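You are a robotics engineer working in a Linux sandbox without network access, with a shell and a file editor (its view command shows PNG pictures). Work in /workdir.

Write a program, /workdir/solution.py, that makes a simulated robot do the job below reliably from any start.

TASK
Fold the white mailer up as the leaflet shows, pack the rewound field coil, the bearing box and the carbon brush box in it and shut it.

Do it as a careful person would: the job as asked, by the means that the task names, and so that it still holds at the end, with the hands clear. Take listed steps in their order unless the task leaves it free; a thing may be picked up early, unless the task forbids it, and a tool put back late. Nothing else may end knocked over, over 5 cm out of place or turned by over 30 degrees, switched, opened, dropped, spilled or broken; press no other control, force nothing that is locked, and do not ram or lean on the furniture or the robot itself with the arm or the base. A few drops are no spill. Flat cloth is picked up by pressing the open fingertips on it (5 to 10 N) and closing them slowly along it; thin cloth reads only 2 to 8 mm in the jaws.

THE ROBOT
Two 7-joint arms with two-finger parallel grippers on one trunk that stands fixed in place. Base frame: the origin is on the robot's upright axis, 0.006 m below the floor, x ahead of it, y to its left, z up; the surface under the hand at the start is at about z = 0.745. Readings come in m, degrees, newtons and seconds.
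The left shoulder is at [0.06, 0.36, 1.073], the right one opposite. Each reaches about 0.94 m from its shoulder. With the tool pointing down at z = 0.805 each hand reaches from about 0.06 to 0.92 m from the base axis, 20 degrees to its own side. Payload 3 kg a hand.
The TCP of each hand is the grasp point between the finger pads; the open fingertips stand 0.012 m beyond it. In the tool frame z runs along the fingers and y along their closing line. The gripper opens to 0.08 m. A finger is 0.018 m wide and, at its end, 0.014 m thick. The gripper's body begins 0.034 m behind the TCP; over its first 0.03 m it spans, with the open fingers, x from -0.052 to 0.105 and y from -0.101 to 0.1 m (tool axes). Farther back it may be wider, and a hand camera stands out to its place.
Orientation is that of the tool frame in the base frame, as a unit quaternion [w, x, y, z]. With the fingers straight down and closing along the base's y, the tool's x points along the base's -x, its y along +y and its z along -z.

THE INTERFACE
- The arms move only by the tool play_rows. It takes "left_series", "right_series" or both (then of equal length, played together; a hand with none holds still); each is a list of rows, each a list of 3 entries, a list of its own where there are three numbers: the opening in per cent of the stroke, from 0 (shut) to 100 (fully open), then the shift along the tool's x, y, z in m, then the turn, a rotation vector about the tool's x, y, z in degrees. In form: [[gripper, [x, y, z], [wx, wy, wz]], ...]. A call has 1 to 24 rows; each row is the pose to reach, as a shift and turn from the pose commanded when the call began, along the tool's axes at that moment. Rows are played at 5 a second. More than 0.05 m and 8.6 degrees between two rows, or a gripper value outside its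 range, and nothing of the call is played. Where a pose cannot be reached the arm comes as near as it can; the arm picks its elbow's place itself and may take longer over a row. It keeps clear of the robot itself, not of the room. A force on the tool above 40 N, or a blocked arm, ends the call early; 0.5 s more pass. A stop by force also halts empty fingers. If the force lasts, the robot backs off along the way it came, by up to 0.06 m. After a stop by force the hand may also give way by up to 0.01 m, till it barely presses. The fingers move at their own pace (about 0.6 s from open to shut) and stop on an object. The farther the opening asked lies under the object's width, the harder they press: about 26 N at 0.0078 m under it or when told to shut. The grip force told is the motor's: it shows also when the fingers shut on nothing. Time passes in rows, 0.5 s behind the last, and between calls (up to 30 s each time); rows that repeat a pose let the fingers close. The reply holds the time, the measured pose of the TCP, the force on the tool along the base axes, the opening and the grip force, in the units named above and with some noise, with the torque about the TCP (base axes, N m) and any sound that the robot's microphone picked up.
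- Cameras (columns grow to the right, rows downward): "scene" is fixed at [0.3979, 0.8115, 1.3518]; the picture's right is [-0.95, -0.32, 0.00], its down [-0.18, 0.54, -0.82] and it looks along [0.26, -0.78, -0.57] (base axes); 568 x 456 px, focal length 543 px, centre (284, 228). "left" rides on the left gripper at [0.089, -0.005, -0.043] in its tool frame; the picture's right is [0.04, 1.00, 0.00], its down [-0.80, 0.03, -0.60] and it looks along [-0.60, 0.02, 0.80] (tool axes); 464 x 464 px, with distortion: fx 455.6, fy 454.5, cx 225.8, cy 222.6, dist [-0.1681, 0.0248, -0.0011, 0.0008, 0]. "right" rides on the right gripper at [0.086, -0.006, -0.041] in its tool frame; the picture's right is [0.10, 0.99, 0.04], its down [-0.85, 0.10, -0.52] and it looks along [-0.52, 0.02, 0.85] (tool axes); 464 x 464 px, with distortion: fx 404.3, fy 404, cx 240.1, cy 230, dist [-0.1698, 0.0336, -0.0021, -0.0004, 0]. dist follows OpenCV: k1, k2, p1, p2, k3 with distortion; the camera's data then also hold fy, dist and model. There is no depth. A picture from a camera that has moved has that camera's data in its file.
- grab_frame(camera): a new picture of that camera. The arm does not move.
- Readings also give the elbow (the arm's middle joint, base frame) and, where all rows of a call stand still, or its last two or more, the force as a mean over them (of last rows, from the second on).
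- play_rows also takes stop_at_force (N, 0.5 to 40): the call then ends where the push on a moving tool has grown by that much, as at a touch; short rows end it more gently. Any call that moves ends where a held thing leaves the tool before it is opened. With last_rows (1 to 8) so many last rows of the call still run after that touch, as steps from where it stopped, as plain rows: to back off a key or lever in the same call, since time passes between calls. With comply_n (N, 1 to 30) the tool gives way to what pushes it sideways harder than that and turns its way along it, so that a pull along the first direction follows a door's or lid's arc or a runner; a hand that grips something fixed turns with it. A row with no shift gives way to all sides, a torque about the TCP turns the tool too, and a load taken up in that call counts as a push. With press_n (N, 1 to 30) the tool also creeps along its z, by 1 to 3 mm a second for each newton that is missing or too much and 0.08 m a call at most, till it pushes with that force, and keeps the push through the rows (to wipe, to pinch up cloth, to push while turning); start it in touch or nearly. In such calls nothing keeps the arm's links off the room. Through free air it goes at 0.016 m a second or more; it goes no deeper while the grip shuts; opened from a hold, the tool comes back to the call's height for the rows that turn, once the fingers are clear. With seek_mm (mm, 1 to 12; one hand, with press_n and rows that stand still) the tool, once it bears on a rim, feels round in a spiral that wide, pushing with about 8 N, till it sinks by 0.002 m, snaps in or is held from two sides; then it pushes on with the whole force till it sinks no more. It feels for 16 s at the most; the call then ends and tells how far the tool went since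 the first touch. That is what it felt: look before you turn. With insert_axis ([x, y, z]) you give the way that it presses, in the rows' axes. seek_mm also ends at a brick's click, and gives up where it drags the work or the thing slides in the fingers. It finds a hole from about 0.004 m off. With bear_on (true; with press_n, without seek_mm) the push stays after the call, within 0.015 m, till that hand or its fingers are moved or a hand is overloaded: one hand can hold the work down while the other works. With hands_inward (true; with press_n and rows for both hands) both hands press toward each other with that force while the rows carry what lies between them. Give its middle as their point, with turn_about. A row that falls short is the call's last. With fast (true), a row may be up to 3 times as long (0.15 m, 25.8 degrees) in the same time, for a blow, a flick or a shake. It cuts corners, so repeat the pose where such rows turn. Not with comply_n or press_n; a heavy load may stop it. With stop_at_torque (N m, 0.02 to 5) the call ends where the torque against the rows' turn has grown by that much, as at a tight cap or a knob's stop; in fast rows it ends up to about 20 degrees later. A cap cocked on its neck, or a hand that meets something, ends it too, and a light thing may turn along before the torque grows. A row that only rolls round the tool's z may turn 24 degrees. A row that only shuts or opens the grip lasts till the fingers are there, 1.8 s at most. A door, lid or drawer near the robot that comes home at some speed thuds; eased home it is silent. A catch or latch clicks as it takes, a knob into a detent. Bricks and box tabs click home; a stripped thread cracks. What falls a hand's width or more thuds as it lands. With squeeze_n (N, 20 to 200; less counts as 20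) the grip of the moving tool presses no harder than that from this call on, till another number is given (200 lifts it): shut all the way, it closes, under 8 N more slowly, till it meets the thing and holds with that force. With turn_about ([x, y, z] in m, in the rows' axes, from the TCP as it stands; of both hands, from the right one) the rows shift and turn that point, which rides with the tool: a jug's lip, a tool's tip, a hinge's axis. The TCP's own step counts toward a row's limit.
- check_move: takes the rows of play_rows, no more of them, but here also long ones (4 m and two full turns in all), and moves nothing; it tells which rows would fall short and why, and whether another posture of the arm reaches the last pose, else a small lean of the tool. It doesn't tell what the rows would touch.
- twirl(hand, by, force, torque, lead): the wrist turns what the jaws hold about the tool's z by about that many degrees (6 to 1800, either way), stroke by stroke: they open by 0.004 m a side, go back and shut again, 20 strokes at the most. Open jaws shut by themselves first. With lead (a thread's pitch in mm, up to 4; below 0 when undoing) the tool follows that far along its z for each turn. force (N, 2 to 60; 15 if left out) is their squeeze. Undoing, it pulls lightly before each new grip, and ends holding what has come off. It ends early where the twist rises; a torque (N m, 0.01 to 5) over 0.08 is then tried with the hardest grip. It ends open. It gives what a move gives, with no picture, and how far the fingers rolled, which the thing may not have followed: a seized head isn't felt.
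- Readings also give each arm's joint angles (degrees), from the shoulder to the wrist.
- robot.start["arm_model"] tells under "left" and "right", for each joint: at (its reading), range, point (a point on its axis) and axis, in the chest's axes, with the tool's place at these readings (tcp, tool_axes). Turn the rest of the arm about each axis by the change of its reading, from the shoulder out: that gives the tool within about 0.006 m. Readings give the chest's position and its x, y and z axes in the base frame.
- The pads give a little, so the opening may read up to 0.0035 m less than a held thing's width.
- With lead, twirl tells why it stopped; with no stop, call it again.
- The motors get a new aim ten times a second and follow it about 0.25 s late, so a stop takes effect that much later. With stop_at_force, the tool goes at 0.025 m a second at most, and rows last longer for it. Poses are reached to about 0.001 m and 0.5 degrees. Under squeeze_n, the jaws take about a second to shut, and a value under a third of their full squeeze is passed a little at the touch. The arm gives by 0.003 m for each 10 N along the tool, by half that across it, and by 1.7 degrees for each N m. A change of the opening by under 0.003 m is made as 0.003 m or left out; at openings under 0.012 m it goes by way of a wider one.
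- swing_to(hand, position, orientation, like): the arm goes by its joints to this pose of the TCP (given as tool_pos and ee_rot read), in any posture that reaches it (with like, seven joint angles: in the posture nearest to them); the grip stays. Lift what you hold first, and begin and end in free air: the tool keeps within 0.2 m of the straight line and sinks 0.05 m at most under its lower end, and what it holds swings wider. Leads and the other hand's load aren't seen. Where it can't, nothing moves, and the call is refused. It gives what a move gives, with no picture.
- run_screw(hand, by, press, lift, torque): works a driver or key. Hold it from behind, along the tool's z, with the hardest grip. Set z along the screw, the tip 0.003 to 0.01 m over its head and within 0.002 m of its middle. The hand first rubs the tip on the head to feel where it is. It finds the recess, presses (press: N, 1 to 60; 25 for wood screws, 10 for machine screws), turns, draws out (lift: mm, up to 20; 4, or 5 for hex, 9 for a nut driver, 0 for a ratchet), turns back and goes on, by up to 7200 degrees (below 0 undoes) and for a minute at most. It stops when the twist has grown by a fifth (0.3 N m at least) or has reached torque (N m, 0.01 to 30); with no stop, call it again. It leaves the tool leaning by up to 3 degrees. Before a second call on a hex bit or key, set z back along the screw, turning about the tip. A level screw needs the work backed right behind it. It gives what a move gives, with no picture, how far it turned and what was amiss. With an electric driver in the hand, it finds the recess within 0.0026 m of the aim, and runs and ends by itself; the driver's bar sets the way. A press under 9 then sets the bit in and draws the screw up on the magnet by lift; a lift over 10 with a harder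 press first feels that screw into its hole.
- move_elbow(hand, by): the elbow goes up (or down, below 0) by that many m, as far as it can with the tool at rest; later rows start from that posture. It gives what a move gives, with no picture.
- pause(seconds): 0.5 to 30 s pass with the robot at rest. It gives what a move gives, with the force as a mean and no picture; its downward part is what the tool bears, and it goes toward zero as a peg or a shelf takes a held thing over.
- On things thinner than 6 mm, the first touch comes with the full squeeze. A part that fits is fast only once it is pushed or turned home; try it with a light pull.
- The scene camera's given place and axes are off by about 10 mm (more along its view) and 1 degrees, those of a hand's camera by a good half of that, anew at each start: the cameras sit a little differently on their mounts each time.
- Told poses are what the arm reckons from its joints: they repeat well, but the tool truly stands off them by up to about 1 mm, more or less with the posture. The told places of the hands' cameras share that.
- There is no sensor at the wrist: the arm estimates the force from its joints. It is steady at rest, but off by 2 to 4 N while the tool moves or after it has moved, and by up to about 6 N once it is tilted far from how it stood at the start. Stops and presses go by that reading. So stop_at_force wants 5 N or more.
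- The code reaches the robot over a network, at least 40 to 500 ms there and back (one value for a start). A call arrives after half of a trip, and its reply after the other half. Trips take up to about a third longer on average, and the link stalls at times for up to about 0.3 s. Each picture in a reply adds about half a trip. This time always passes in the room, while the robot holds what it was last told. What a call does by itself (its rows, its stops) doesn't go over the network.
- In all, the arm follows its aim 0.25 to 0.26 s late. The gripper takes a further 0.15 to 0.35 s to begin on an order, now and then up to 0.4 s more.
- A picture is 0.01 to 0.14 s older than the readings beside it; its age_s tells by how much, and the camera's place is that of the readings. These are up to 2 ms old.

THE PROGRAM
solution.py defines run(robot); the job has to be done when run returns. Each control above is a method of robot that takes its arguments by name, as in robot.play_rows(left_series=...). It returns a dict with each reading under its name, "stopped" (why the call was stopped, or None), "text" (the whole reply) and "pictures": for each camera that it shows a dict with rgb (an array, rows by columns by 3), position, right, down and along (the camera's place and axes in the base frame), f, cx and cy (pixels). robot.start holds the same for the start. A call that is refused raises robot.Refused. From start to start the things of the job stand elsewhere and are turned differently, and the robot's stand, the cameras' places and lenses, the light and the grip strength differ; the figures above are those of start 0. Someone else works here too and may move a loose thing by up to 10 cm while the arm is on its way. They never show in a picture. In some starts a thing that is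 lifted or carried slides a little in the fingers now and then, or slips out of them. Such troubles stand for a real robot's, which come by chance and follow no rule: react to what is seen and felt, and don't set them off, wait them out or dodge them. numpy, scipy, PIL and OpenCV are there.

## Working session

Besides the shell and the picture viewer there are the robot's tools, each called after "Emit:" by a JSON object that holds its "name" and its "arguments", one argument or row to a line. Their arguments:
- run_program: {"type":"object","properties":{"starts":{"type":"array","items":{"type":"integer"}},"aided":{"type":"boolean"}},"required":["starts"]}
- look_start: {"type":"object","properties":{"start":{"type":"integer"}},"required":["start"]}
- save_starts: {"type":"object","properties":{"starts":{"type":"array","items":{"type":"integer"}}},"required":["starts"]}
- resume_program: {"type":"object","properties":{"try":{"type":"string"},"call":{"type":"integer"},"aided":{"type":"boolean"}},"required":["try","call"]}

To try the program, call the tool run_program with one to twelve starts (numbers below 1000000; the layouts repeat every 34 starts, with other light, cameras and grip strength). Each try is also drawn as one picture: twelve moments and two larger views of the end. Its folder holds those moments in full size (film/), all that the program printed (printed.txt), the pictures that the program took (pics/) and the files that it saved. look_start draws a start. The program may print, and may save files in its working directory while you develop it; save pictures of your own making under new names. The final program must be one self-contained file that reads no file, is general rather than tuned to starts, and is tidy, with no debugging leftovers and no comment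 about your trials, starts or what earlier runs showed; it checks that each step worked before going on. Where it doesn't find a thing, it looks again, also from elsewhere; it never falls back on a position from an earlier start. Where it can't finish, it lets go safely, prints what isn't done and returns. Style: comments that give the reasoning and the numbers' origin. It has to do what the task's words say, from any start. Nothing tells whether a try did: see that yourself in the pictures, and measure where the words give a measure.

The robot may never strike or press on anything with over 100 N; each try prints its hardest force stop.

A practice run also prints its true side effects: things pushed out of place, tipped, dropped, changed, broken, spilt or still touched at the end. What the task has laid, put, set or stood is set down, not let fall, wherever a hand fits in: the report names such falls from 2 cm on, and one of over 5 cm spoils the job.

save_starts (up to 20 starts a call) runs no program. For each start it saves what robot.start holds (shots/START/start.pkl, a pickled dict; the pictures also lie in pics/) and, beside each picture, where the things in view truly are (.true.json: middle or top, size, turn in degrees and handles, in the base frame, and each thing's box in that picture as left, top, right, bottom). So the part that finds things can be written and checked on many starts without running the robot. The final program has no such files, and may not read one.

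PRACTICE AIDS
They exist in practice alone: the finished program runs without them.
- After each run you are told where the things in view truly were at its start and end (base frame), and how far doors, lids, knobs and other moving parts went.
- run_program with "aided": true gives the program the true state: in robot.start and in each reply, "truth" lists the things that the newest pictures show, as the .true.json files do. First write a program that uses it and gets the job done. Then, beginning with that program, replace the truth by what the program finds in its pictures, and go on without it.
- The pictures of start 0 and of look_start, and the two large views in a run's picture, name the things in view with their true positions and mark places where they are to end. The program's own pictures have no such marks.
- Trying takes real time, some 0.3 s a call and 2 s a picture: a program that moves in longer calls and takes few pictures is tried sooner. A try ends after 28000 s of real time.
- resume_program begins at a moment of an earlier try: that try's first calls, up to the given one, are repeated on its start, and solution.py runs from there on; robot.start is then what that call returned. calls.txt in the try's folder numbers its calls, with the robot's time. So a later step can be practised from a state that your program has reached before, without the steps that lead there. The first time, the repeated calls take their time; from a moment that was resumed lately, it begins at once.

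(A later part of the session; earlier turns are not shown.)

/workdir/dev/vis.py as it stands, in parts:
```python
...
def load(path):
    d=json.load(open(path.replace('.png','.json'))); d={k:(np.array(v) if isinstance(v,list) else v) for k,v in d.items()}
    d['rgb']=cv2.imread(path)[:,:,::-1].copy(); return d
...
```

```bash
/workdir/last
```

```text
/workdir/runs/015_start3/
3 dragged L[-15,28,4 e4.7 F0,2,8 g79.9/0] box 3,-19,0/0,0,0 
8 under L[-30,25,9 e5.8 F0,-2,18 g0.0/20] R[44,-97,-5 e15.5 F-2,-32,8 g79.9/0] box 0,0,0/0,0,0 
   ! 9 {'stopped': 'stopped in row 4 (right hand): the force on the tool passed its limit at 44 N (the readings are from after the stop); the commanded pose is now the measured one'}
9 a0 R[45,-95,-8 e0.0 F0,-1,4 g79.9/0] box 0,0,0/0,0,0 
   ! 10 {'stopped': 'stopped in row 3 (right hand): the force on the tool passed its limit at 44 N (the readings are from after the stop); the commanded pose is now the measured one'}
10 a30 R[43,-94,-4 e0.0 F0,-1,1 g79.9/0] box 0,1,0/0,0,0 
   ! 11 {'stopped': 'stopped in row 3 (right hand): the force on the tool passed its limit at 40 N (the readings are from after the stop); the commanded pose is now the measured one'}
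11 a60 R[43,-92,2 e0.0 F0,-2,0 g79.9/0] box 0,1,0/0,0,0 
   ! 12 {'stopped': 'stopped in row 3 (right hand): the force on the tool passed its limit at 42 N (the readings are from after the stop); the commanded pose is now the measured one'}
12 a100 R[41,-91,4 e0.0 F1,-1,-1 g79.9/0] box 0,1,0/0,0,0 
   ! 13 {'stopped': 'stopped in row 2 (right hand): the force on the tool passed its limit at 47 N (the readings are from after the stop); the commanded pose is now the measured one'}
13 a135 R[41,-90,6 e0.7 F0,-4,1 g79.9/0] box -1,1,0/0,0,0 
   ! 14 {'stopped': 'stopped in row 5 (right hand): the force on the tool passed its limit at 49 N (the readings are from after the stop); the commanded pose is now the measured one'}
15 front done L[-151,1,186 e6.5 F1,0,1 g0.0/20] R[200,0,148 e2.4 F0,-1,0 g79.9/0] box -4,29,0/0,0,3 
19 pinched L[-52,-72,50 e6.3 F1,-2,0 g0.0/20] box 0,0,0/0,0,0 
20 lifted L[-52,-45,151 e6.8 F-2,-2,-1 g0.0/20] box 0,0,0/0,0,0 
   ! 21 {'stopped': 'stopped in row 19 (right hand): the force on the tool passed its limit at 40 N (the readings are from after the stop); the commanded pose is now the measured one'}
21 under L[-52,-45,151 e6.5 F-2,1,0 g0.0/20] R[174,194,7 e0.0 F0,-1,2 g8.3/1] box 0,0,0/0,0,0 
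22 lowered L[-52,-73,48 e6.7 F-1,-1,0 g0.0/20] R[175,194,8 e0.6 F1,0,2 g0.0/0] box 0,0,0/0,0,0 
23 a40 L[-52,-72,48 e6.8 F0,0,0 g0.0/21] R[127,174,75 e1.0 F0,-1,0 g0.0/0] box 0,0,0/0,0,0 
24 a85 L[-52,-72,48 e6.7 F0,1,1 g0.0/20] R[128,89,134 e0.7 F-1,0,0 g0.0/0] box 0,0,0/0,0,0 
25 released L[-52,-72,48 e6.9 F-1,1,-1 g0.0/20] R[127,190,47 e0.5 F0,-1,1 g0.0/0] box 0,0,0/0,0,0 
27 free L[-52,-71,108 e6.8 F-1,0,0 g79.9/0] R[128,190,46 e0.7 F0,0,0 g0.0/0] box 0,0,0/0,0,0 
30 held L[-180,1,6 e8.3 F-1,-2,8 g79.6/0] R[127,190,46 e0.6 F-1,-1,0 g0.0/0] box 0,0,0/0,0,0 
31 a90 L[-181,1,6 e8.3 F-1,-2,8 g79.6/0] R[128,77,137 e0.8 F-1,-1,-1 g0.0/0] box 0,0,0/0,0,0 
32 a120 L[-181,1,6 e8.3 F-1,-2,8 g79.6/0] R[127,9,127 e0.5 F-1,1,-1 g0.0/0] box 0,0,0/0,0,0 
33 a140 L[-181,1,6 e8.3 F-1,-2,8 g79.6/0] R[127,-31,100 e0.7 F1,-1,0 g0.0/0] box 0,0,0/0,0,0 
34 released L[-181,1,6 e8.3 F-2,-2,8 g79.9/0] R[207,153,102 e0.4 F-1,-1,-1 g0.0/0] box 0,0,0/0,0,0 
```

```bash
cd /workdir; ls; cat dev/lib.py
```

```text
dev
last
pics
runs
shots
show
solution.py
start0
tmp
import numpy as np, pickle
from scipy.spatial.transform import Rotation as Rot
HANDS=('left','right')
def unit(v): v=np.asarray(v,float); return v/np.linalg.norm(v)
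def rot(axis,deg):
    if isinstance(axis,str): axis=np.eye(3)['xyz'.index(axis)]
    return Rot.from_rotvec(unit(axis)*np.radians(deg)).as_matrix()
def pose(p=(0,0,0),R=None):
    T=np.eye(4); T[:3,3]=p
    if R is not None: T[:3,:3]=R
    return T
def inv(T): return pose(-T[:3,:3].T@T[:3,3],T[:3,:3].T)
def app(T,p): return np.asarray(p,float)@T[:3,:3].T+T[:3,3]
def rotvec(R): return np.degrees(Rot.from_matrix(R).as_rotvec())
def aim(z,x):
    z=unit(z); x=np.asarray(x,float); x=unit(x-z*(z@x)); return np.array([x,np.cross(z,x),z]).T
def blend(A,B,t):
    return pose(A[:3,3]+(B[:3,3]-A[:3,3])*t,A[:3,:3]@Rot.from_rotvec(np.radians(rotvec(A[:3,:3].T@B[:3,:3]))*t).as_matrix())
def at(p,R,pt=(0,0,12)):
    return pose(np.asarray(p,float)-R@np.asarray(pt,float),R)
SHORT={'front wall':'F','back wall':'B','lid':'L','tuck flap':'T'}
for s in ('left','right'):
    for a,b in (('front ear','fe'),('back ear','be'),('outer wall','o'),('wall top','t'),('inner wall','i'),('lid wing','w')): SHORT[s+' '+a]=s[0]+b
def out(*a):
    with open('out.txt','a') as f: print(*a,file=f)
class Bot:
    """mm everywhere"""
    def __init__(s,robot):
        s.robot=robot; s.r=robot.start; s.truth=robot.start.get('truth'); s.n=0
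        s.cmd={h:s.meas(h) for h in HANDS}; s.grip={h:min(80,max(0,s.r[h+'_gripper_width']*1000)) for h in HANDS}
        s.M=np.eye(4); s.log=[]; s.ang={}; s.shown={}
    def meas(s,h):
        q=s.r[h+'_ee_rot']; return pose(np.array(s.r[h+'_tool_pos'])*1000,Rot.from_quat([q[1],q[2],q[3],q[0]]).as_matrix())
    def force(s,h): return np.array(s.r.get(h+'_mean force',s.r[h+'_wrist_force']))
    def call(s,name,**k):
        r=getattr(s.robot,name)(**k); s.n+=1
        if 'truth' in r: s.truth=r['truth']
        if 'time_s' in r:
            s.r=r
            extra={a:b for a,b in r.items() if not a.startswith(('left_','right_','chest','stops so far','stopped in','left joints','right joints')) and a not in('text','time_s','truth','pictures') and b}
            if extra: out('   !',s.n,str(extra)[:260])
        return r
    def pic(s,c): return s.call('grab_frame',camera=c)['pictures'][c]
    def swing(s,h,T,like=None):
        T=s.M@T; q=Rot.from_matrix(T[:3,:3]).as_quat()
        k={} if like is None else {'like':list(map(float,like))}
        s.call('swing_to',hand=h,position=list(T[:3,3]/1000),orientation=[q[3],q[0],q[1],q[2]],**k); s.cmd[h]=s.meas(h)
    def go(s,left=None,right=None,gl=None,gr=None,step=20,turn=8,hold=0,**opt):
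        P={}; G={'left':gl,'right':gr}
        for h,p in (('left',left),('right',right)):
            if p is None and G[h] is None: continue
            if p is None: P[h]=[s.cmd[h]]
            else: P[h]=[s.M@T for T in (p if isinstance(p,list) else [p])]
        n=max(len(p) for p in P.values())
        for h in P:
            P[h]=[s.cmd[h]]+P[h]+[P[h][-1]]*(n-len(P[h]))
            if G[h] is None: G[h]=s.grip[h]
            G[h]=[s.grip[h]]+list(G[h])+[G[h][-1]]*(n-len(G[h])) if isinstance(G[h],list) else [G[h]]*(n+1)
            s.grip[h]=G[h][-1]
        gs={h:[] for h in P}
        rows={h:[] for h in P}
        for i in range(n):
            k=1
            for h in P:
                D=inv(P[h][i])@P[h][i+1]; k=max(k,int(np.ceil(np.linalg.norm(D[:3,3])/step-1e-6)),int(np.ceil(np.linalg.norm(rotvec(D[:3,:3]))/turn-1e-6)))
            for h in P: rows[h]+=[blend(P[h][i],P[h][i+1],(j+1)/k) for j in range(k)]; gs[h]+=[G[h][i]+(G[h][i+1]-G[h][i])*(j+1)/k for j in range(k)]
        for h in P: rows[h]+=[rows[h][-1]]*hold; gs[h]+=[gs[h][-1]]*hold
        N=len(rows[h])
        for a in range(0,N,24):
            k={}
            for h in P:
                I=inv(s.cmd[h]); k[h+'_series']=[[float(np.clip(g/.8,0,100)),((I@T)[:3,3]/1000).tolist(),rotvec((I@T)[:3,:3]).tolist()] for T,g in zip(rows[h][a:a+24],gs[h][a:a+24])]
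            r=s.call('play_rows',**k,**opt)
            for h in P:
                s.cmd[h]=rows[h][a:a+24][-1]
                if r['stopped'] or 'press_n' in opt or 'comply_n' in opt or any('out of reach' in a and a.startswith(h) for a in r): s.sync(h)
            if r['stopped']: return r['stopped']
    def sync(s,h):
        T=s.meas(h); f=T[:3,:3].T@s.force(h); s.cmd[h]=T@pose(-f*[.15,.15,.3]*(np.linalg.norm(f)>4))
    def thing(s,n): return next((t for t in s.truth if t['name']==n),None)
    def true_frame(s):
        m=s.thing('white mailer'); return pose([m['centre'][0]*1000,m['centre'][1]*1000,m['foot_top_z'][0]*1000],rot('z',m['yaw']))
    def angles(s):
        a={SHORT[t['name'][13:]]:t['now'] for t in s.truth if 'now' in t}; s.ang.update(a); return a
    def true_box(s,flat=False):
        K={'front wall':(0,-61.5),'back wall':(0,61.5),'left outer wall':(-98,0),'right outer wall':(98,0)}
        A=[(0,0,1.5)]; B=[s.thing('white mailer')['centre']]
        for n,p in K.items():
            t=s.thing('white mailer '+n)
            if t: A.append((*p,1.5)); B.append(t['pivot'])
        A=np.array(A); B=np.array(B)*1000
        if np.linalg.matrix_rank(A-A.mean(0))<2: return s.true_frame()
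        R=Rot.align_vectors(B-B.mean(0),A-A.mean(0))[0].as_matrix()
        if flat: R=rot('z',np.degrees(np.arctan2(R[1,0],R[0,0])))
        T=pose(B.mean(0)-R@A.mean(0),R)
        if flat and s.M[2,3]: T[2,3]=s.M[2,3]
        return T
    def loc(s,h): return inv(s.M)@s.cmd[h]
    def say(s,tag,hands=HANDS):
        o=f'{s.n} {tag}'
        I=inv(s.M); f=lambda v,d=1:','.join(f'{round(x,d)+0.:.{d}f}' for x in v)
        for h in hands:
            T=I@s.meas(h); e=T[:3,3]-s.loc(h)[:3,3]
            o+=f' {h[0].upper()}[{f(app(T,[0,0,12]),0)} e{np.linalg.norm(e):.1f} F{f(I[:3,:3]@s.force(h),0)} g{s.r[h+"_gripper_width"]*1000:.1f}/{s.r[h+"_gripper_force"]:.0f}]'
        box=s.M
        if s.truth:
            m=s.thing('white mailer')
            if m: box=s.true_box(); o+=f' box {f((I@box)[:3,3],0)}/{f(rotvec((I@box)[:3,:3]),0)}'
            old=dict(s.shown); s.shown.update({k:v for k,v in s.angles().items() if abs(v-old.get(k,0))>1.4})
            o+=' '+' '.join(f'{k}={v:.0f}' for k,v in sorted(s.angles().items()) if abs(v-old.get(k,0))>1.4)
        out(o)
        s.log.append(dict(n=s.n,tag=tag,M=s.M.copy(),box=box,ang=dict(s.ang),cmd=dict(s.cmd),grip=dict(s.grip),r={k:v for k,v in s.r.items() if k!='pictures'},truth=s.truth)); pickle.dump(s.log,open('log.pkl','wb'))
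def cam_pose(b,h,cam,target,down):
    """tool pose (in b.M frame) that puts the camera at cam looking at target"""
    if not hasattr(b,'mount'): b.mount={}
    if h not in b.mount:
        pic=b.robot.start['pictures'].get(h)
        if pic is not None:
            st=b.robot.start; q=st[h+'_ee_rot']; T=pose(np.array(st[h+'_tool_pos'])*1000,Rot.from_quat([q[1],q[2],q[3],q[0]]).as_matrix())
        else: pic=b.pic(h); T=b.meas(h)
        b.mount[h]=inv(T)@pose(pic['position']*1000,aim(pic['along'],pic['right']))
    a=unit(np.array(target,float)-cam); d=np.array(down,float)
    return pose(cam,aim(a,np.cross(d,a)))@inv(b.mount[h])
def resume(robot,run,call):
    """state of the Bot as logged at that call of an earlier try"""
    import glob
    b=Bot(robot); L=[l for l in pickle.load(open(glob.glob(f'/workdir/runs/{run:03d}_*/log.pkl')[0],'rb')) if l['n']<=call][-1]
    b.M=L['M']; b.n=call; b.ang=L.get('ang',{})
    if 'cmd' in L and L['n']==call: b.cmd=L['cmd']; b.grip=L['grip']
    else:
        for h in HANDS: b.sync(h)
    return b
```

```bash
cd /workdir; cat dev/steps.py; cat solution.py; cat dev/geo.py; cat dev/kin.py; cat last show
```

```text
from lib import *
H={1:'right',-1:'left'}; G={1:'gr',-1:'gl'}
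DOWN=[0,0,-1]
def tool(s,cam,tilt=0,roll=0,yaw=0):
    """cam: where the camera points with the tool upright: 0 outward, 90 to the robot, 180 inward, -90 away"""
    c=np.radians(cam); return rot('x',roll)@rot('z',s*yaw)@rot('y',s*tilt)@aim(DOWN,[s*np.cos(c),-np.sin(c),0])
def mv(b,s,P,g=None,**k): return b.go(**{H[s]:P,G[s]:g},**k)
def cs(a): return np.cos(np.radians(a)),np.sin(np.radians(a))
def touch(p,R,n,w=0):
    """pose whose fingertips' nearest corner along -n lies on the plane through p; the tips' middle lies over p"""
    n=unit(n); C=np.array([[x,y,0] for x in (-9,9) for y in (-14-w/2,14+w/2)])@R.T
    return at(np.array(p,float)-n*(C@n).min(),R)
def reframe(b): b.M=b.true_box(True)
def lift(b,s,dz=60,g=None): mv(b,s,pose([0,0,dz])@b.loc(H[s]),g)
def press(b,s,x,y,R,w=0,n=15):
    mv(b,s,[touch([x,y,70],R,[0,0,1],w),touch([x,y,8],R,[0,0,1],w)],w,step=30)
    mv(b,s,touch([x,y,3-n/2.6],R,[0,0,1],w),step=2.5)
def front(b):
    RH=tool(-1,180,45,yaw=55)
    R=lambda a:tool(1,180,35,roll=20-min(a,135)*.45)
    def arc(a,r):
        c,s=cs(a); return at([45,-61.5-r*c-1.5*s,1.5+r*s-1.5*c],R(a),[0,-40,12])
    b.go(left=[at([-200,0,200],tool(-1,90,45)),at([-60,60,120],RH)],right=[at([200,0,200],tool(1,90,45)),pose([60,0,120])@arc(-25,60)],gl=0,gr=80,step=40)
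    press(b,-1,-30,25,RH)
    mv(b,1,[pose([0,-20,60])@arc(-25,60),pose([0,-20,0])@arc(-25,60),arc(-25,60)]); b.say('under')
    for a0,a1 in ((-20,0),(0,30),(30,60),(60,100),(100,135)):
        mv(b,1,[arc(a,54) for a in np.linspace(a0,a1,6)]); b.say(f'a{a1}',['right'])
    mv(b,1,[arc(a,54) for a in np.linspace(135,50,12)])
    b.go(left=[pose([0,0,30])@b.loc('left'),at([-150,0,180],RH)],right=[pose([0,0,50])@b.loc('right'),at([200,0,150],tool(1,180,45))]); b.say('front done')
def wallgrip(s,a=90,x=55,r=55):
    c,sn=cs(a); return at([s*x,-61.5-r*c,1.5+r*sn],tool(s,0,15,roll=90-a),[0,0,0])
def pinch(b,s,a=75):
    mv(b,s,[pose([0,0,70])@wallgrip(s,a),wallgrip(s,a)],80,step=30)
    mv(b,s,None,0,hold=2); b.say('pinched',[H[s]])
def about(p,axis,deg):
    R=rot(axis,deg); p=np.array(p,float); return pose(p-R@p,R)
def back1(b):
    pinch(b,-1); W=wallgrip(-1,75)
    mv(b,-1,about([0,300,0],'x',-16)@W,step=10); b.say('lifted',['left'])
    R=tool(1,180,50)
    def arc(a,r=135):
        c,s=cs(a); return touch([127,61.5+r*c+1.5*s,1.5+r*s-1.5*c],R,[0,s,-c])
    mv(b,1,[at([190,196,80],R),at([175,196,10],R),at([127,196,10],R)],0); b.say('under')
    mv(b,-1,pose([0,0,-2])@W,step=10); b.say('lowered')
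    for a0,a1 in ((10,40),(40,85)):
        mv(b,1,[arc(a) for a in np.linspace(a0,a1,8)]); b.say(f'a{a1}')
    mv(b,1,[arc(a) for a in np.linspace(85,25,8)]); b.say('released')
    mv(b,-1,None,80); lift(b,-1); b.say('free')
    reframe(b)
    mv(b,-1,at([-180,0,120],tool(-1,0,15)))
    press(b,-1,-180,0,tool(-1,0,15),80,20); b.say('held')
    for a0,a1 in ((25,90),(90,120),(120,140)):
        mv(b,1,[arc(a) for a in np.linspace(a0,a1,8)]); b.say(f'a{a1}')
    mv(b,1,[arc(a) for a in np.linspace(140,55,12)]+[pose([80,0,0])@arc(55)]); b.say('released')
import sys; sys.path.insert(0,'/workdir/dev')
from steps import *
def run(robot):
    b=Bot(robot); b.M=b.true_frame(); b.M[2,3]+=.4; reframe(b)
    R=tool(-1,90)
    press(b,-1,-20,60,R,80,10)
    mv(b,-1,pose([0,-35,0])@about([0,0,0],'z',-4)@b.loc('left'),step=6); b.say('dragged',['left']); lift(b,-1); reframe(b)
    front(b); reframe(b); b.pic('scene')
    mv(b,-1,[at([-200,0,180],tool(-1,90,30)),at([-100,-60,150],tool(-1,0,15))])
    back1(b); b.pic('scene')
from kin import *
import cv2
def mir(p): return [(-x,y) for x,y in p[::-1]]
def flip(p): return [(x,-y) for x,y in p[::-1]]
ear=[(94.7,64.5),(148,64.5),(151,67.7),(151,106.5),(126.5,120),(94.7,122)]
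wing=[(87,126.5),(96,128),(104,132),(113,139),(122,148.5),(131,161),(141,176.6),(141,217.7),(87,237)]
tk=[(83,244),(83,279),(81.3,287.3),(76.6,294.2),(69.7,298.9),(61.4,300.5)]
# name: parent, hinge point, hinge axis, outline
PAN={'base':(None,None,None,[(98,-61.5),(98,61.5),(-98,61.5),(-98,-61.5)]),
 'F':('base',(0,-61.5),(-1,0),[(95,-124),(95,-61.5),(-95,-61.5),(-95,-124)]),
 'B':('base',(0,61.5),(1,0),[(95,61.5),(95,124),(-95,124),(-95,61.5)]),
 'L':('B',(0,124),(1,0),[(87,124),(87,244),(-87,244),(-87,124)]),
 'T':('L',(0,244),(1,0),tk+mir(tk))}
for c,s in (('r',1),('l',-1)):
    m=(lambda p:p) if s>0 else mir
    for n,par,x,p in (('fe','F',94.7,flip(ear)),('be','B',94.7,ear),('w','L',87,wing),('o','base',98,[(98,-63),(161.5,-63),(161.5,63),(98,63)]),('t',c+'o',161.5,[(161.5,-59),(168.3,-59),(168.3,59),(161.5,59)]),('i',c+'t',168.3,[(168.3,-59),(228.5,-55.8),(228.5,55.8),(168.3,59)])):
        PAN[c+n]=(par,(s*x,0),(0,-s),m(p))
def frames(ang):
    F={}
    for n,(par,p,a,_) in PAN.items():
        if par is None: F[n]=np.eye(4); continue
        R=rot([*a,0],ang.get(n,0)); c=np.array([*p,1.5]); F[n]=F[par]@pose(c-R@c,R)
    return F
def prism(A,B):
    n=len(A); return [A,B]+[np.array([A[i],A[(i+1)%n],B[(i+1)%n],B[i]]) for i in range(n)]
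def rect(x0,x1,y0,y1,z): return np.array([[x0,y0,z],[x1,y0,z],[x1,y1,z],[x0,y1,z]],float)
def ring(r,z): return np.array([[r*np.cos(t),r*np.sin(t),z] for t in np.arange(8)*np.pi/4])
def hand_faces(w):
    f=prism(rect(-22,22,-101,101,-34),rect(-30,30,-101,101,-100))+prism(ring(32,-100),ring(32,-107))+prism(ring(45,-107),ring(45,-260))+prism(rect(75,105,-15,15,-34),rect(75,105,-15,15,-66))+prism(rect(82,96,-7,7,-55),rect(25,39,-7,7,-100))
    for s in (1,-1): f+=prism(rect(-9,9,s*w/2,s*(w/2+14),12),rect(-10.5,10.5,s*w/2,s*(w/2+26),-34))
    return f
def card_faces(ang):
    F=frames(ang); f=[]
    for n,(_,_,_,p) in PAN.items():
        p=np.array(p,float); f+=[(app(F[n],q),(215,225,235)) for q in prism(np.c_[p,0*p[:,0]],np.c_[p,0*p[:,0]+3])]
    return f
def render(faces,view,up=(0,0,1),centre=(0,30,90),S=420,sc=.8):
    z=unit(view); x=unit(np.cross(z,up)); R=np.array([x,np.cross(z,x),z]); im=np.full((S,S,3),40,np.uint8); zb=np.full((S,S),1e9); Y,X=np.mgrid[:S,:S]
    for P,col in faces:
        Q=(P-centre)@R.T*sc+[S/2,S/2,0]; n=np.cross(Q-Q[0],np.roll(Q,-1,0)-Q[0]).sum(0)
        if abs(n[2])<1e-3*np.linalg.norm(n) or not n.any(): continue
        n=unit(n); m=np.zeros((S,S),np.uint8); pts=np.round(Q[:,:2]*16).astype(np.int32); cv2.fillPoly(m,[pts],1,shift=4); cv2.polylines(m,[pts],True,2,shift=4)
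        i=np.nonzero(m); d=np.clip(Q[0,2]-(n[0]*(i[1]-Q[0,0])+n[1]*(i[0]-Q[0,1]))/n[2],Q[:,2].min(),Q[:,2].max()); k=d<zb[i]; i=(i[0][k],i[1][k]); zb[i]=d[k]
        im[i]=np.array(col)*(.55+.45*abs(n@unit([.3,.5,.8])))*np.where(m[i]==2,.5,1)[:,None]
    return im
def scene(ang,hands,box=np.eye(4),**k):
    f=[(app(box,p),c) for p,c in card_faces(ang)]+[(rect(-300,300,-110,330,-.5),(60,90,120))]
    for (T,w),c in zip(hands,((120,200,120),(120,120,230))): f+=[(app(T,p),c) for p in hand_faces(w)]
    return [render(f,v,u,**k) for v,u in (((0.02,1,-.08),(0,0,1)),((-1,0.02,-.08),(0,0,1)),((0.01,0.02,-1),(0,1,0)),((.5,.8,-.7),(0,0,1)))]
if __name__=='__main__':
    import sys,glob
    L=pickle.load(open(glob.glob(f'/workdir/runs/{int(sys.argv[1]):03d}_*/log.pkl')[0],'rb')); rows=[]; ang={}
    for l in L:
        ang.update(l.get('ang',{}))
        if str(l['n']) in sys.argv[2:]:
            I=inv(l['M']); hs=[]
            for h in HANDS:
                q=l['r'][h+'_ee_rot']; hs.append((I@pose(np.array(l['r'][h+'_tool_pos'])*1000,Rot.from_quat([q[1],q[2],q[3],q[0]]).as_matrix()),l['r'][h+'_gripper_width']*1000))
            im=np.hstack(scene(ang,hs,I@l['box'])); cv2.putText(im,f"{l['n']} {l['tag']}",(3,15),0,.5,(0,255,255)); rows.append(im)
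    cv2.imwrite('/workdir/tmp/a.png',np.vstack(rows))
from lib import *
AM=pickle.load(open('/workdir/shots/0/start.pkl','rb'))['arm_model']
CH=np.array([0,0,1073.])
def _rod(a,t):
    K=np.array([[0,-a[2],a[1]],[a[2],0,-a[0]],[-a[1],a[0],0]]); return np.eye(3)+np.sin(t)*K+(1-np.cos(t))*K@K
class Arm:
    def __init__(s,h):
        m=AM[h]; s.q0=np.array(m['at']); s.lim=np.array(m['range']); s.P=np.array(m['point'])*1000+CH; s.A=np.array([unit(a) for a in m['axis']])
        ax=np.array(m['tool_axes']); s.T0=pose(np.array(m['tcp'])*1000+CH,aim(ax[2],ax[0]))
    def fk(s,q):
        T=np.eye(4); P=[];A=[]
        for i in range(7):
            P.append(app(T,s.P[i])); A.append(T[:3,:3]@s.A[i])
            R=_rod(s.A[i],np.radians(q[i]-s.q0[i])); T=T@pose(s.P[i]-R@s.P[i],R)
        return T@s.T0,np.array(P),np.array(A)
    def ik(s,T,q,it=30,null=0.0):
        q=np.array(q,float)
        for k in range(it):
            X,P,A=s.fk(q); e=np.r_[(T[:3,3]-X[:3,3])/1000,.3*np.radians(rotvec(T[:3,:3]@X[:3,:3].T))]
            if np.linalg.norm(e)<1e-5 and k>0: break
            J=np.vstack([np.cross(A,(X[:3,3]-P)/1000).T,.3*A.T]); w=np.ones(7)
            for _ in range(3):
                Jw=J*w; Ji=Jw.T@np.linalg.inv(Jw@Jw.T+1e-5*np.eye(6)); d=np.degrees(Ji@e)*w
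                if null and k==0:
                    g=np.clip(s.lim[:,0]+25-q,0,None)-np.clip(q-s.lim[:,1]+25,0,None); d+=w*((np.eye(7)-Ji@Jw)@(g*null))
                bad=((q+d>s.lim[:,1])&(q>=s.lim[:,1]-1e-6))|((q+d<s.lim[:,0])&(q<=s.lim[:,0]+1e-6))
                if not bad.any(): break
                w[bad]=0
            d*=min(1,10/max(1e-9,abs(d).max())); q=np.clip(q+d,s.lim[:,0],s.lim[:,1])
        return q,np.linalg.norm(e)*1000
    def follow(s,T,q,null=0.0):
        X=s.fk(q)[0]; D=inv(X)@T; n=int(max(np.linalg.norm(D[:3,3])/30,np.linalg.norm(rotvec(D[:3,:3]))/8))+1
        for i in range(n): q,e=s.ik(blend(X,T,(i+1)/n),q,null=null)
        return q,e
ARM={h:Arm(h) for h in HANDS}
#!/bin/bash
d=$(ls -d /workdir/runs/*/ | sort -V | tail -1); echo $d; cat $d/out.txt
#!/usr/bin/env python3
import sys,glob,cv2,numpy as np,os
a=sys.argv[1:]
ds=sorted(glob.glob('/workdir/runs/*/'),key=lambda d:int(os.path.basename(d[:-1]).split('_')[0]))
d=ds[-1]; sc=1; cols=3; sel=None
for x in a:
    if x.startswith('r'): d=[q for q in ds if int(os.path.basename(q[:-1]).split('_')[0])==int(x[1:])][0]
    elif x.startswith('s'): sc=float(x[1:])
    elif x.startswith('c'): cols=int(x[1:])
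    else: sel=x
fs=[f for f in sorted(glob.glob(d+'pics/*.png')) if not os.path.basename(f).startswith('000')]
if sel: fs=eval('fs[%s]'%sel) if ':' in sel else [fs[int(i)] for i in sel.split(',')]
ims=[]
for f in fs:
    i=cv2.imread(f)
    if 'scene' not in f: i=i[::-1,::-1]
    i=cv2.resize(i,(int(464*sc*i.shape[1]/i.shape[0]),int(464*sc)),interpolation=cv2.INTER_CUBIC); cv2.putText(i,os.path.basename(f)[:-4],(3,15),0,.5,(0,255,255),1); ims.append(i)
rows=[np.hstack(ims[i:i+cols]) for i in range(0,len(ims),cols)]; W=max(r.shape[1] for r in rows)
cv2.imwrite('/workdir/tmp/a.png',np.vstack([np.pad(r,((0,0),(0,W-r.shape[1]),(0,0))) for r in rows])); print(d,len(fs))
```

View /workdir/start0/pics/000_scene.png

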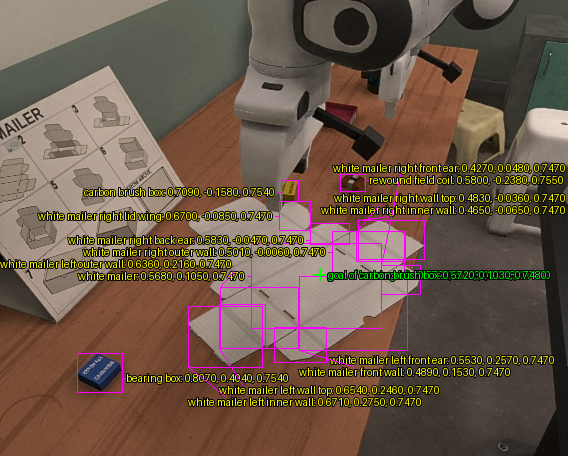

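```bash
cd /workdir; ls runs tmp shots/0 shots/0/* pics | head -100; cat dev/vis.py; python3 -c "
import json
t=json.load(open('shots/0/pics/000_scene.true.json'))
for x in t if isinstance(t,list) else t['things']: print(json.dumps(x)[:400])
"
```

```text
shots/0/start.pkl

pics:

runs:
003_start0
004_start21
005_start21
006_start21
007_start3
008_start3
009_start3
010_start3
011_start3
012_start3
013_start3
014_start3
015_start3

shots/0:
pics
start.pkl

shots/0/pics:
000_left.json
000_left.png
000_left.true.json
000_right.json
000_right.png
000_right.true.json
000_scene.json
000_scene.png
000_scene.true.json

tmp:
a.png
b.png
m0.png
m1.png
tab.py
import json,cv2,numpy as np
from lib import *
def load(path):
    d=json.load(open(path.replace('.png','.json'))); d={k:(np.array(v) if isinstance(v,list) else v) for k,v in d.items()}
    d['rgb']=cv2.imread(path)[:,:,::-1].copy(); return d
def project(pic,P):
    Q=(np.asarray(P,float)-pic['position']*1000)@np.array([pic['right'],pic['down'],pic['along']]).T
    x=Q[...,0]/Q[...,2]; y=Q[...,1]/Q[...,2]
    if 'dist' in pic:
        k1,k2,p1,p2,k3=pic['dist']; r=x*x+y*y; g=1+k1*r+k2*r*r+k3*r**3
        g=np.where(r>1.2,10,g)
        x,y=x*g+2*p1*x*y+p2*(r+2*x*x),y*g+p1*(r+2*y*y)+2*p2*x*y
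    return np.stack([pic['f']*x+pic['cx'],pic.get('fy',pic['f'])*y+pic['cy']],-1)
def rectify(pic,M,x0,x1,y0,y1,s,z=3):
    X,Y=np.meshgrid(np.arange(x0,x1,1/s),np.arange(y1,y0,-1/s))
    uv=project(pic,app(M,np.stack([X,Y,X*0+z],-1))).astype(np.float32)
    return cv2.remap(pic['rgb'],uv[...,0],uv[...,1],cv2.INTER_CUBIC)
def truth_of(i):
    T={}
    for c in ('scene','left','right'):
        for t in json.load(open(f'/workdir/shots/{i}/pics/000_{c}.true.json'))['things']: T[t['name']]=t
    return T
{"name": "white mailer", "centre": [0.568, 0.105, 0.747], "size": [0.196, 0.123, 0.003], "yaw": -121.0, "tilt": 0, "foot_top_z": [0.745, 0.748], "box": [251, 243, 381, 328]}
{"name": "rewound field coil", "centre": [0.58, -0.238, 0.755], "size": [0.046, 0.039, 0.019], "yaw": 170.0, "tilt": 0, "foot_top_z": [0.745, 0.764], "box": [340, 174, 365, 191]}
{"name": "white mailer inside", "top": [0.572, 0.103, 0.748], "size": [0.152, 0.096], "yaw": -121.0}
{"name": "bearing box", "centre": [0.807, 0.404, 0.754], "size": [0.043, 0.043, 0.016], "yaw": 81.0, "tilt": 0, "foot_top_z": [0.745, 0.762], "box": [77, 353, 122, 392]}
{"name": "carbon brush box", "centre": [0.709, -0.158, 0.754], "size": [0.06, 0.037, 0.017], "yaw": -80.0, "tilt": 0, "foot_top_z": [0.745, 0.762], "box": [281, 180, 298, 201]}
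{"name": "white mailer right inner wall", "centre": [0.465, -0.065, 0.747], "handles": [[0.453, -0.085, 0.747]], "moves": "turns", "axis": [-0.86, 0.52, 0.0], "pivot": [0.481, -0.039, 0.747], "now": 0.0, "shut_open": [90.0, 0.0], "box": [358, 220, 424, 259]}
{"name": "white mailer right wall top", "centre": [0.483, -0.036, 0.747], "moves": "turns", "axis": [-0.86, 0.52, 0.0], "pivot": [0.485, -0.033, 0.747], "now": 0.0, "shut_open": [90.0, 0.0], "box": [356, 231, 405, 261]}
{"name": "white mailer right back ear", "centre": [0.583, -0.047, 0.747], "handles": [[0.569, -0.064, 0.747]], "moves": "turns", "axis": [-0.86, 0.52, 0.0], "pivot": [0.599, -0.025, 0.747], "now": 0.0, "shut_open": [90.0, 0.0], "box": [310, 223, 349, 244]}
{"name": "white mailer right outer wall", "centre": [0.501, -0.006, 0.747], "moves": "turns", "axis": [-0.86, 0.52, 0.0], "pivot": [0.517, 0.021, 0.747], "now": 0.0, "shut_open": [90.0, 0.0], "box": [332, 231, 404, 276]}
{"name": "white mailer left front ear", "centre": [0.553, 0.257, 0.747], "handles": [[0.568, 0.274, 0.747]], "moves": "turns", "axis": [0.86, -0.52, 0.0], "pivot": [0.537, 0.235, 0.747], "now": -0.0, "shut_open": [90.0, 0.0], "box": [274, 327, 326, 362]}
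{"name": "white mailer right lid wing", "centre": [0.67, -0.085, 0.747], "handles": [[0.669, -0.111, 0.747]], "moves": "turns", "axis": [-0.86, 0.52, 0.0], "pivot": [0.68, -0.064, 0.747], "now": 0.0, "shut_open": [90.0, 0.0], "box": [279, 201, 310, 230]}
{"name": "white mailer left outer wall", "centre": [0.636, 0.216, 0.747], "moves": "turns", "axis": [0.86, -0.52, 0.0], "pivot": [0.619, 0.189, 0.747], "now": 0.0, "shut_open": [90.0, 0.0], "box": [220, 287, 298, 348]}
{"name": "white mailer left wall top", "centre": [0.654, 0.246, 0.747], "moves": "turns", "axis": [0.86, -0.52, 0.0], "pivot": [0.652, 0.243, 0.747], "now": 0.0, "shut_open": [90.0, 0.0], "box": [219, 304, 265, 348]}
{"name": "white mailer left inner wall", "centre": [0.671, 0.275, 0.747], "handles": [[0.683, 0.295, 0.747]], "moves": "turns", "axis": [0.86, -0.52, 0.0], "pivot": [0.655, 0.249, 0.747], "now": 0.0, "shut_open": [90.0, 0.0], "box": [188, 306, 262, 367]}
{"name": "white mailer front wall", "centre": [0.489, 0.153, 0.747], "moves": "turns", "axis": [0.52, 0.86, 0.0], "pivot": [0.516, 0.137, 0.747], "now": 0.0, "shut_open": [90.0, 0.0], "box": [299, 276, 407, 350]}
{"name": "white mailer right front ear", "centre": [0.427, 0.048, 0.747], "handles": [[0.419, 0.027, 0.747]], "moves": "turns", "axis": [-0.86, 0.52, 0.0], "pivot": [0.439, 0.072, 0.747], "now": -0.0, "shut_open": [90.0, 0.0], "box": [381, 265, 420, 294]}
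```

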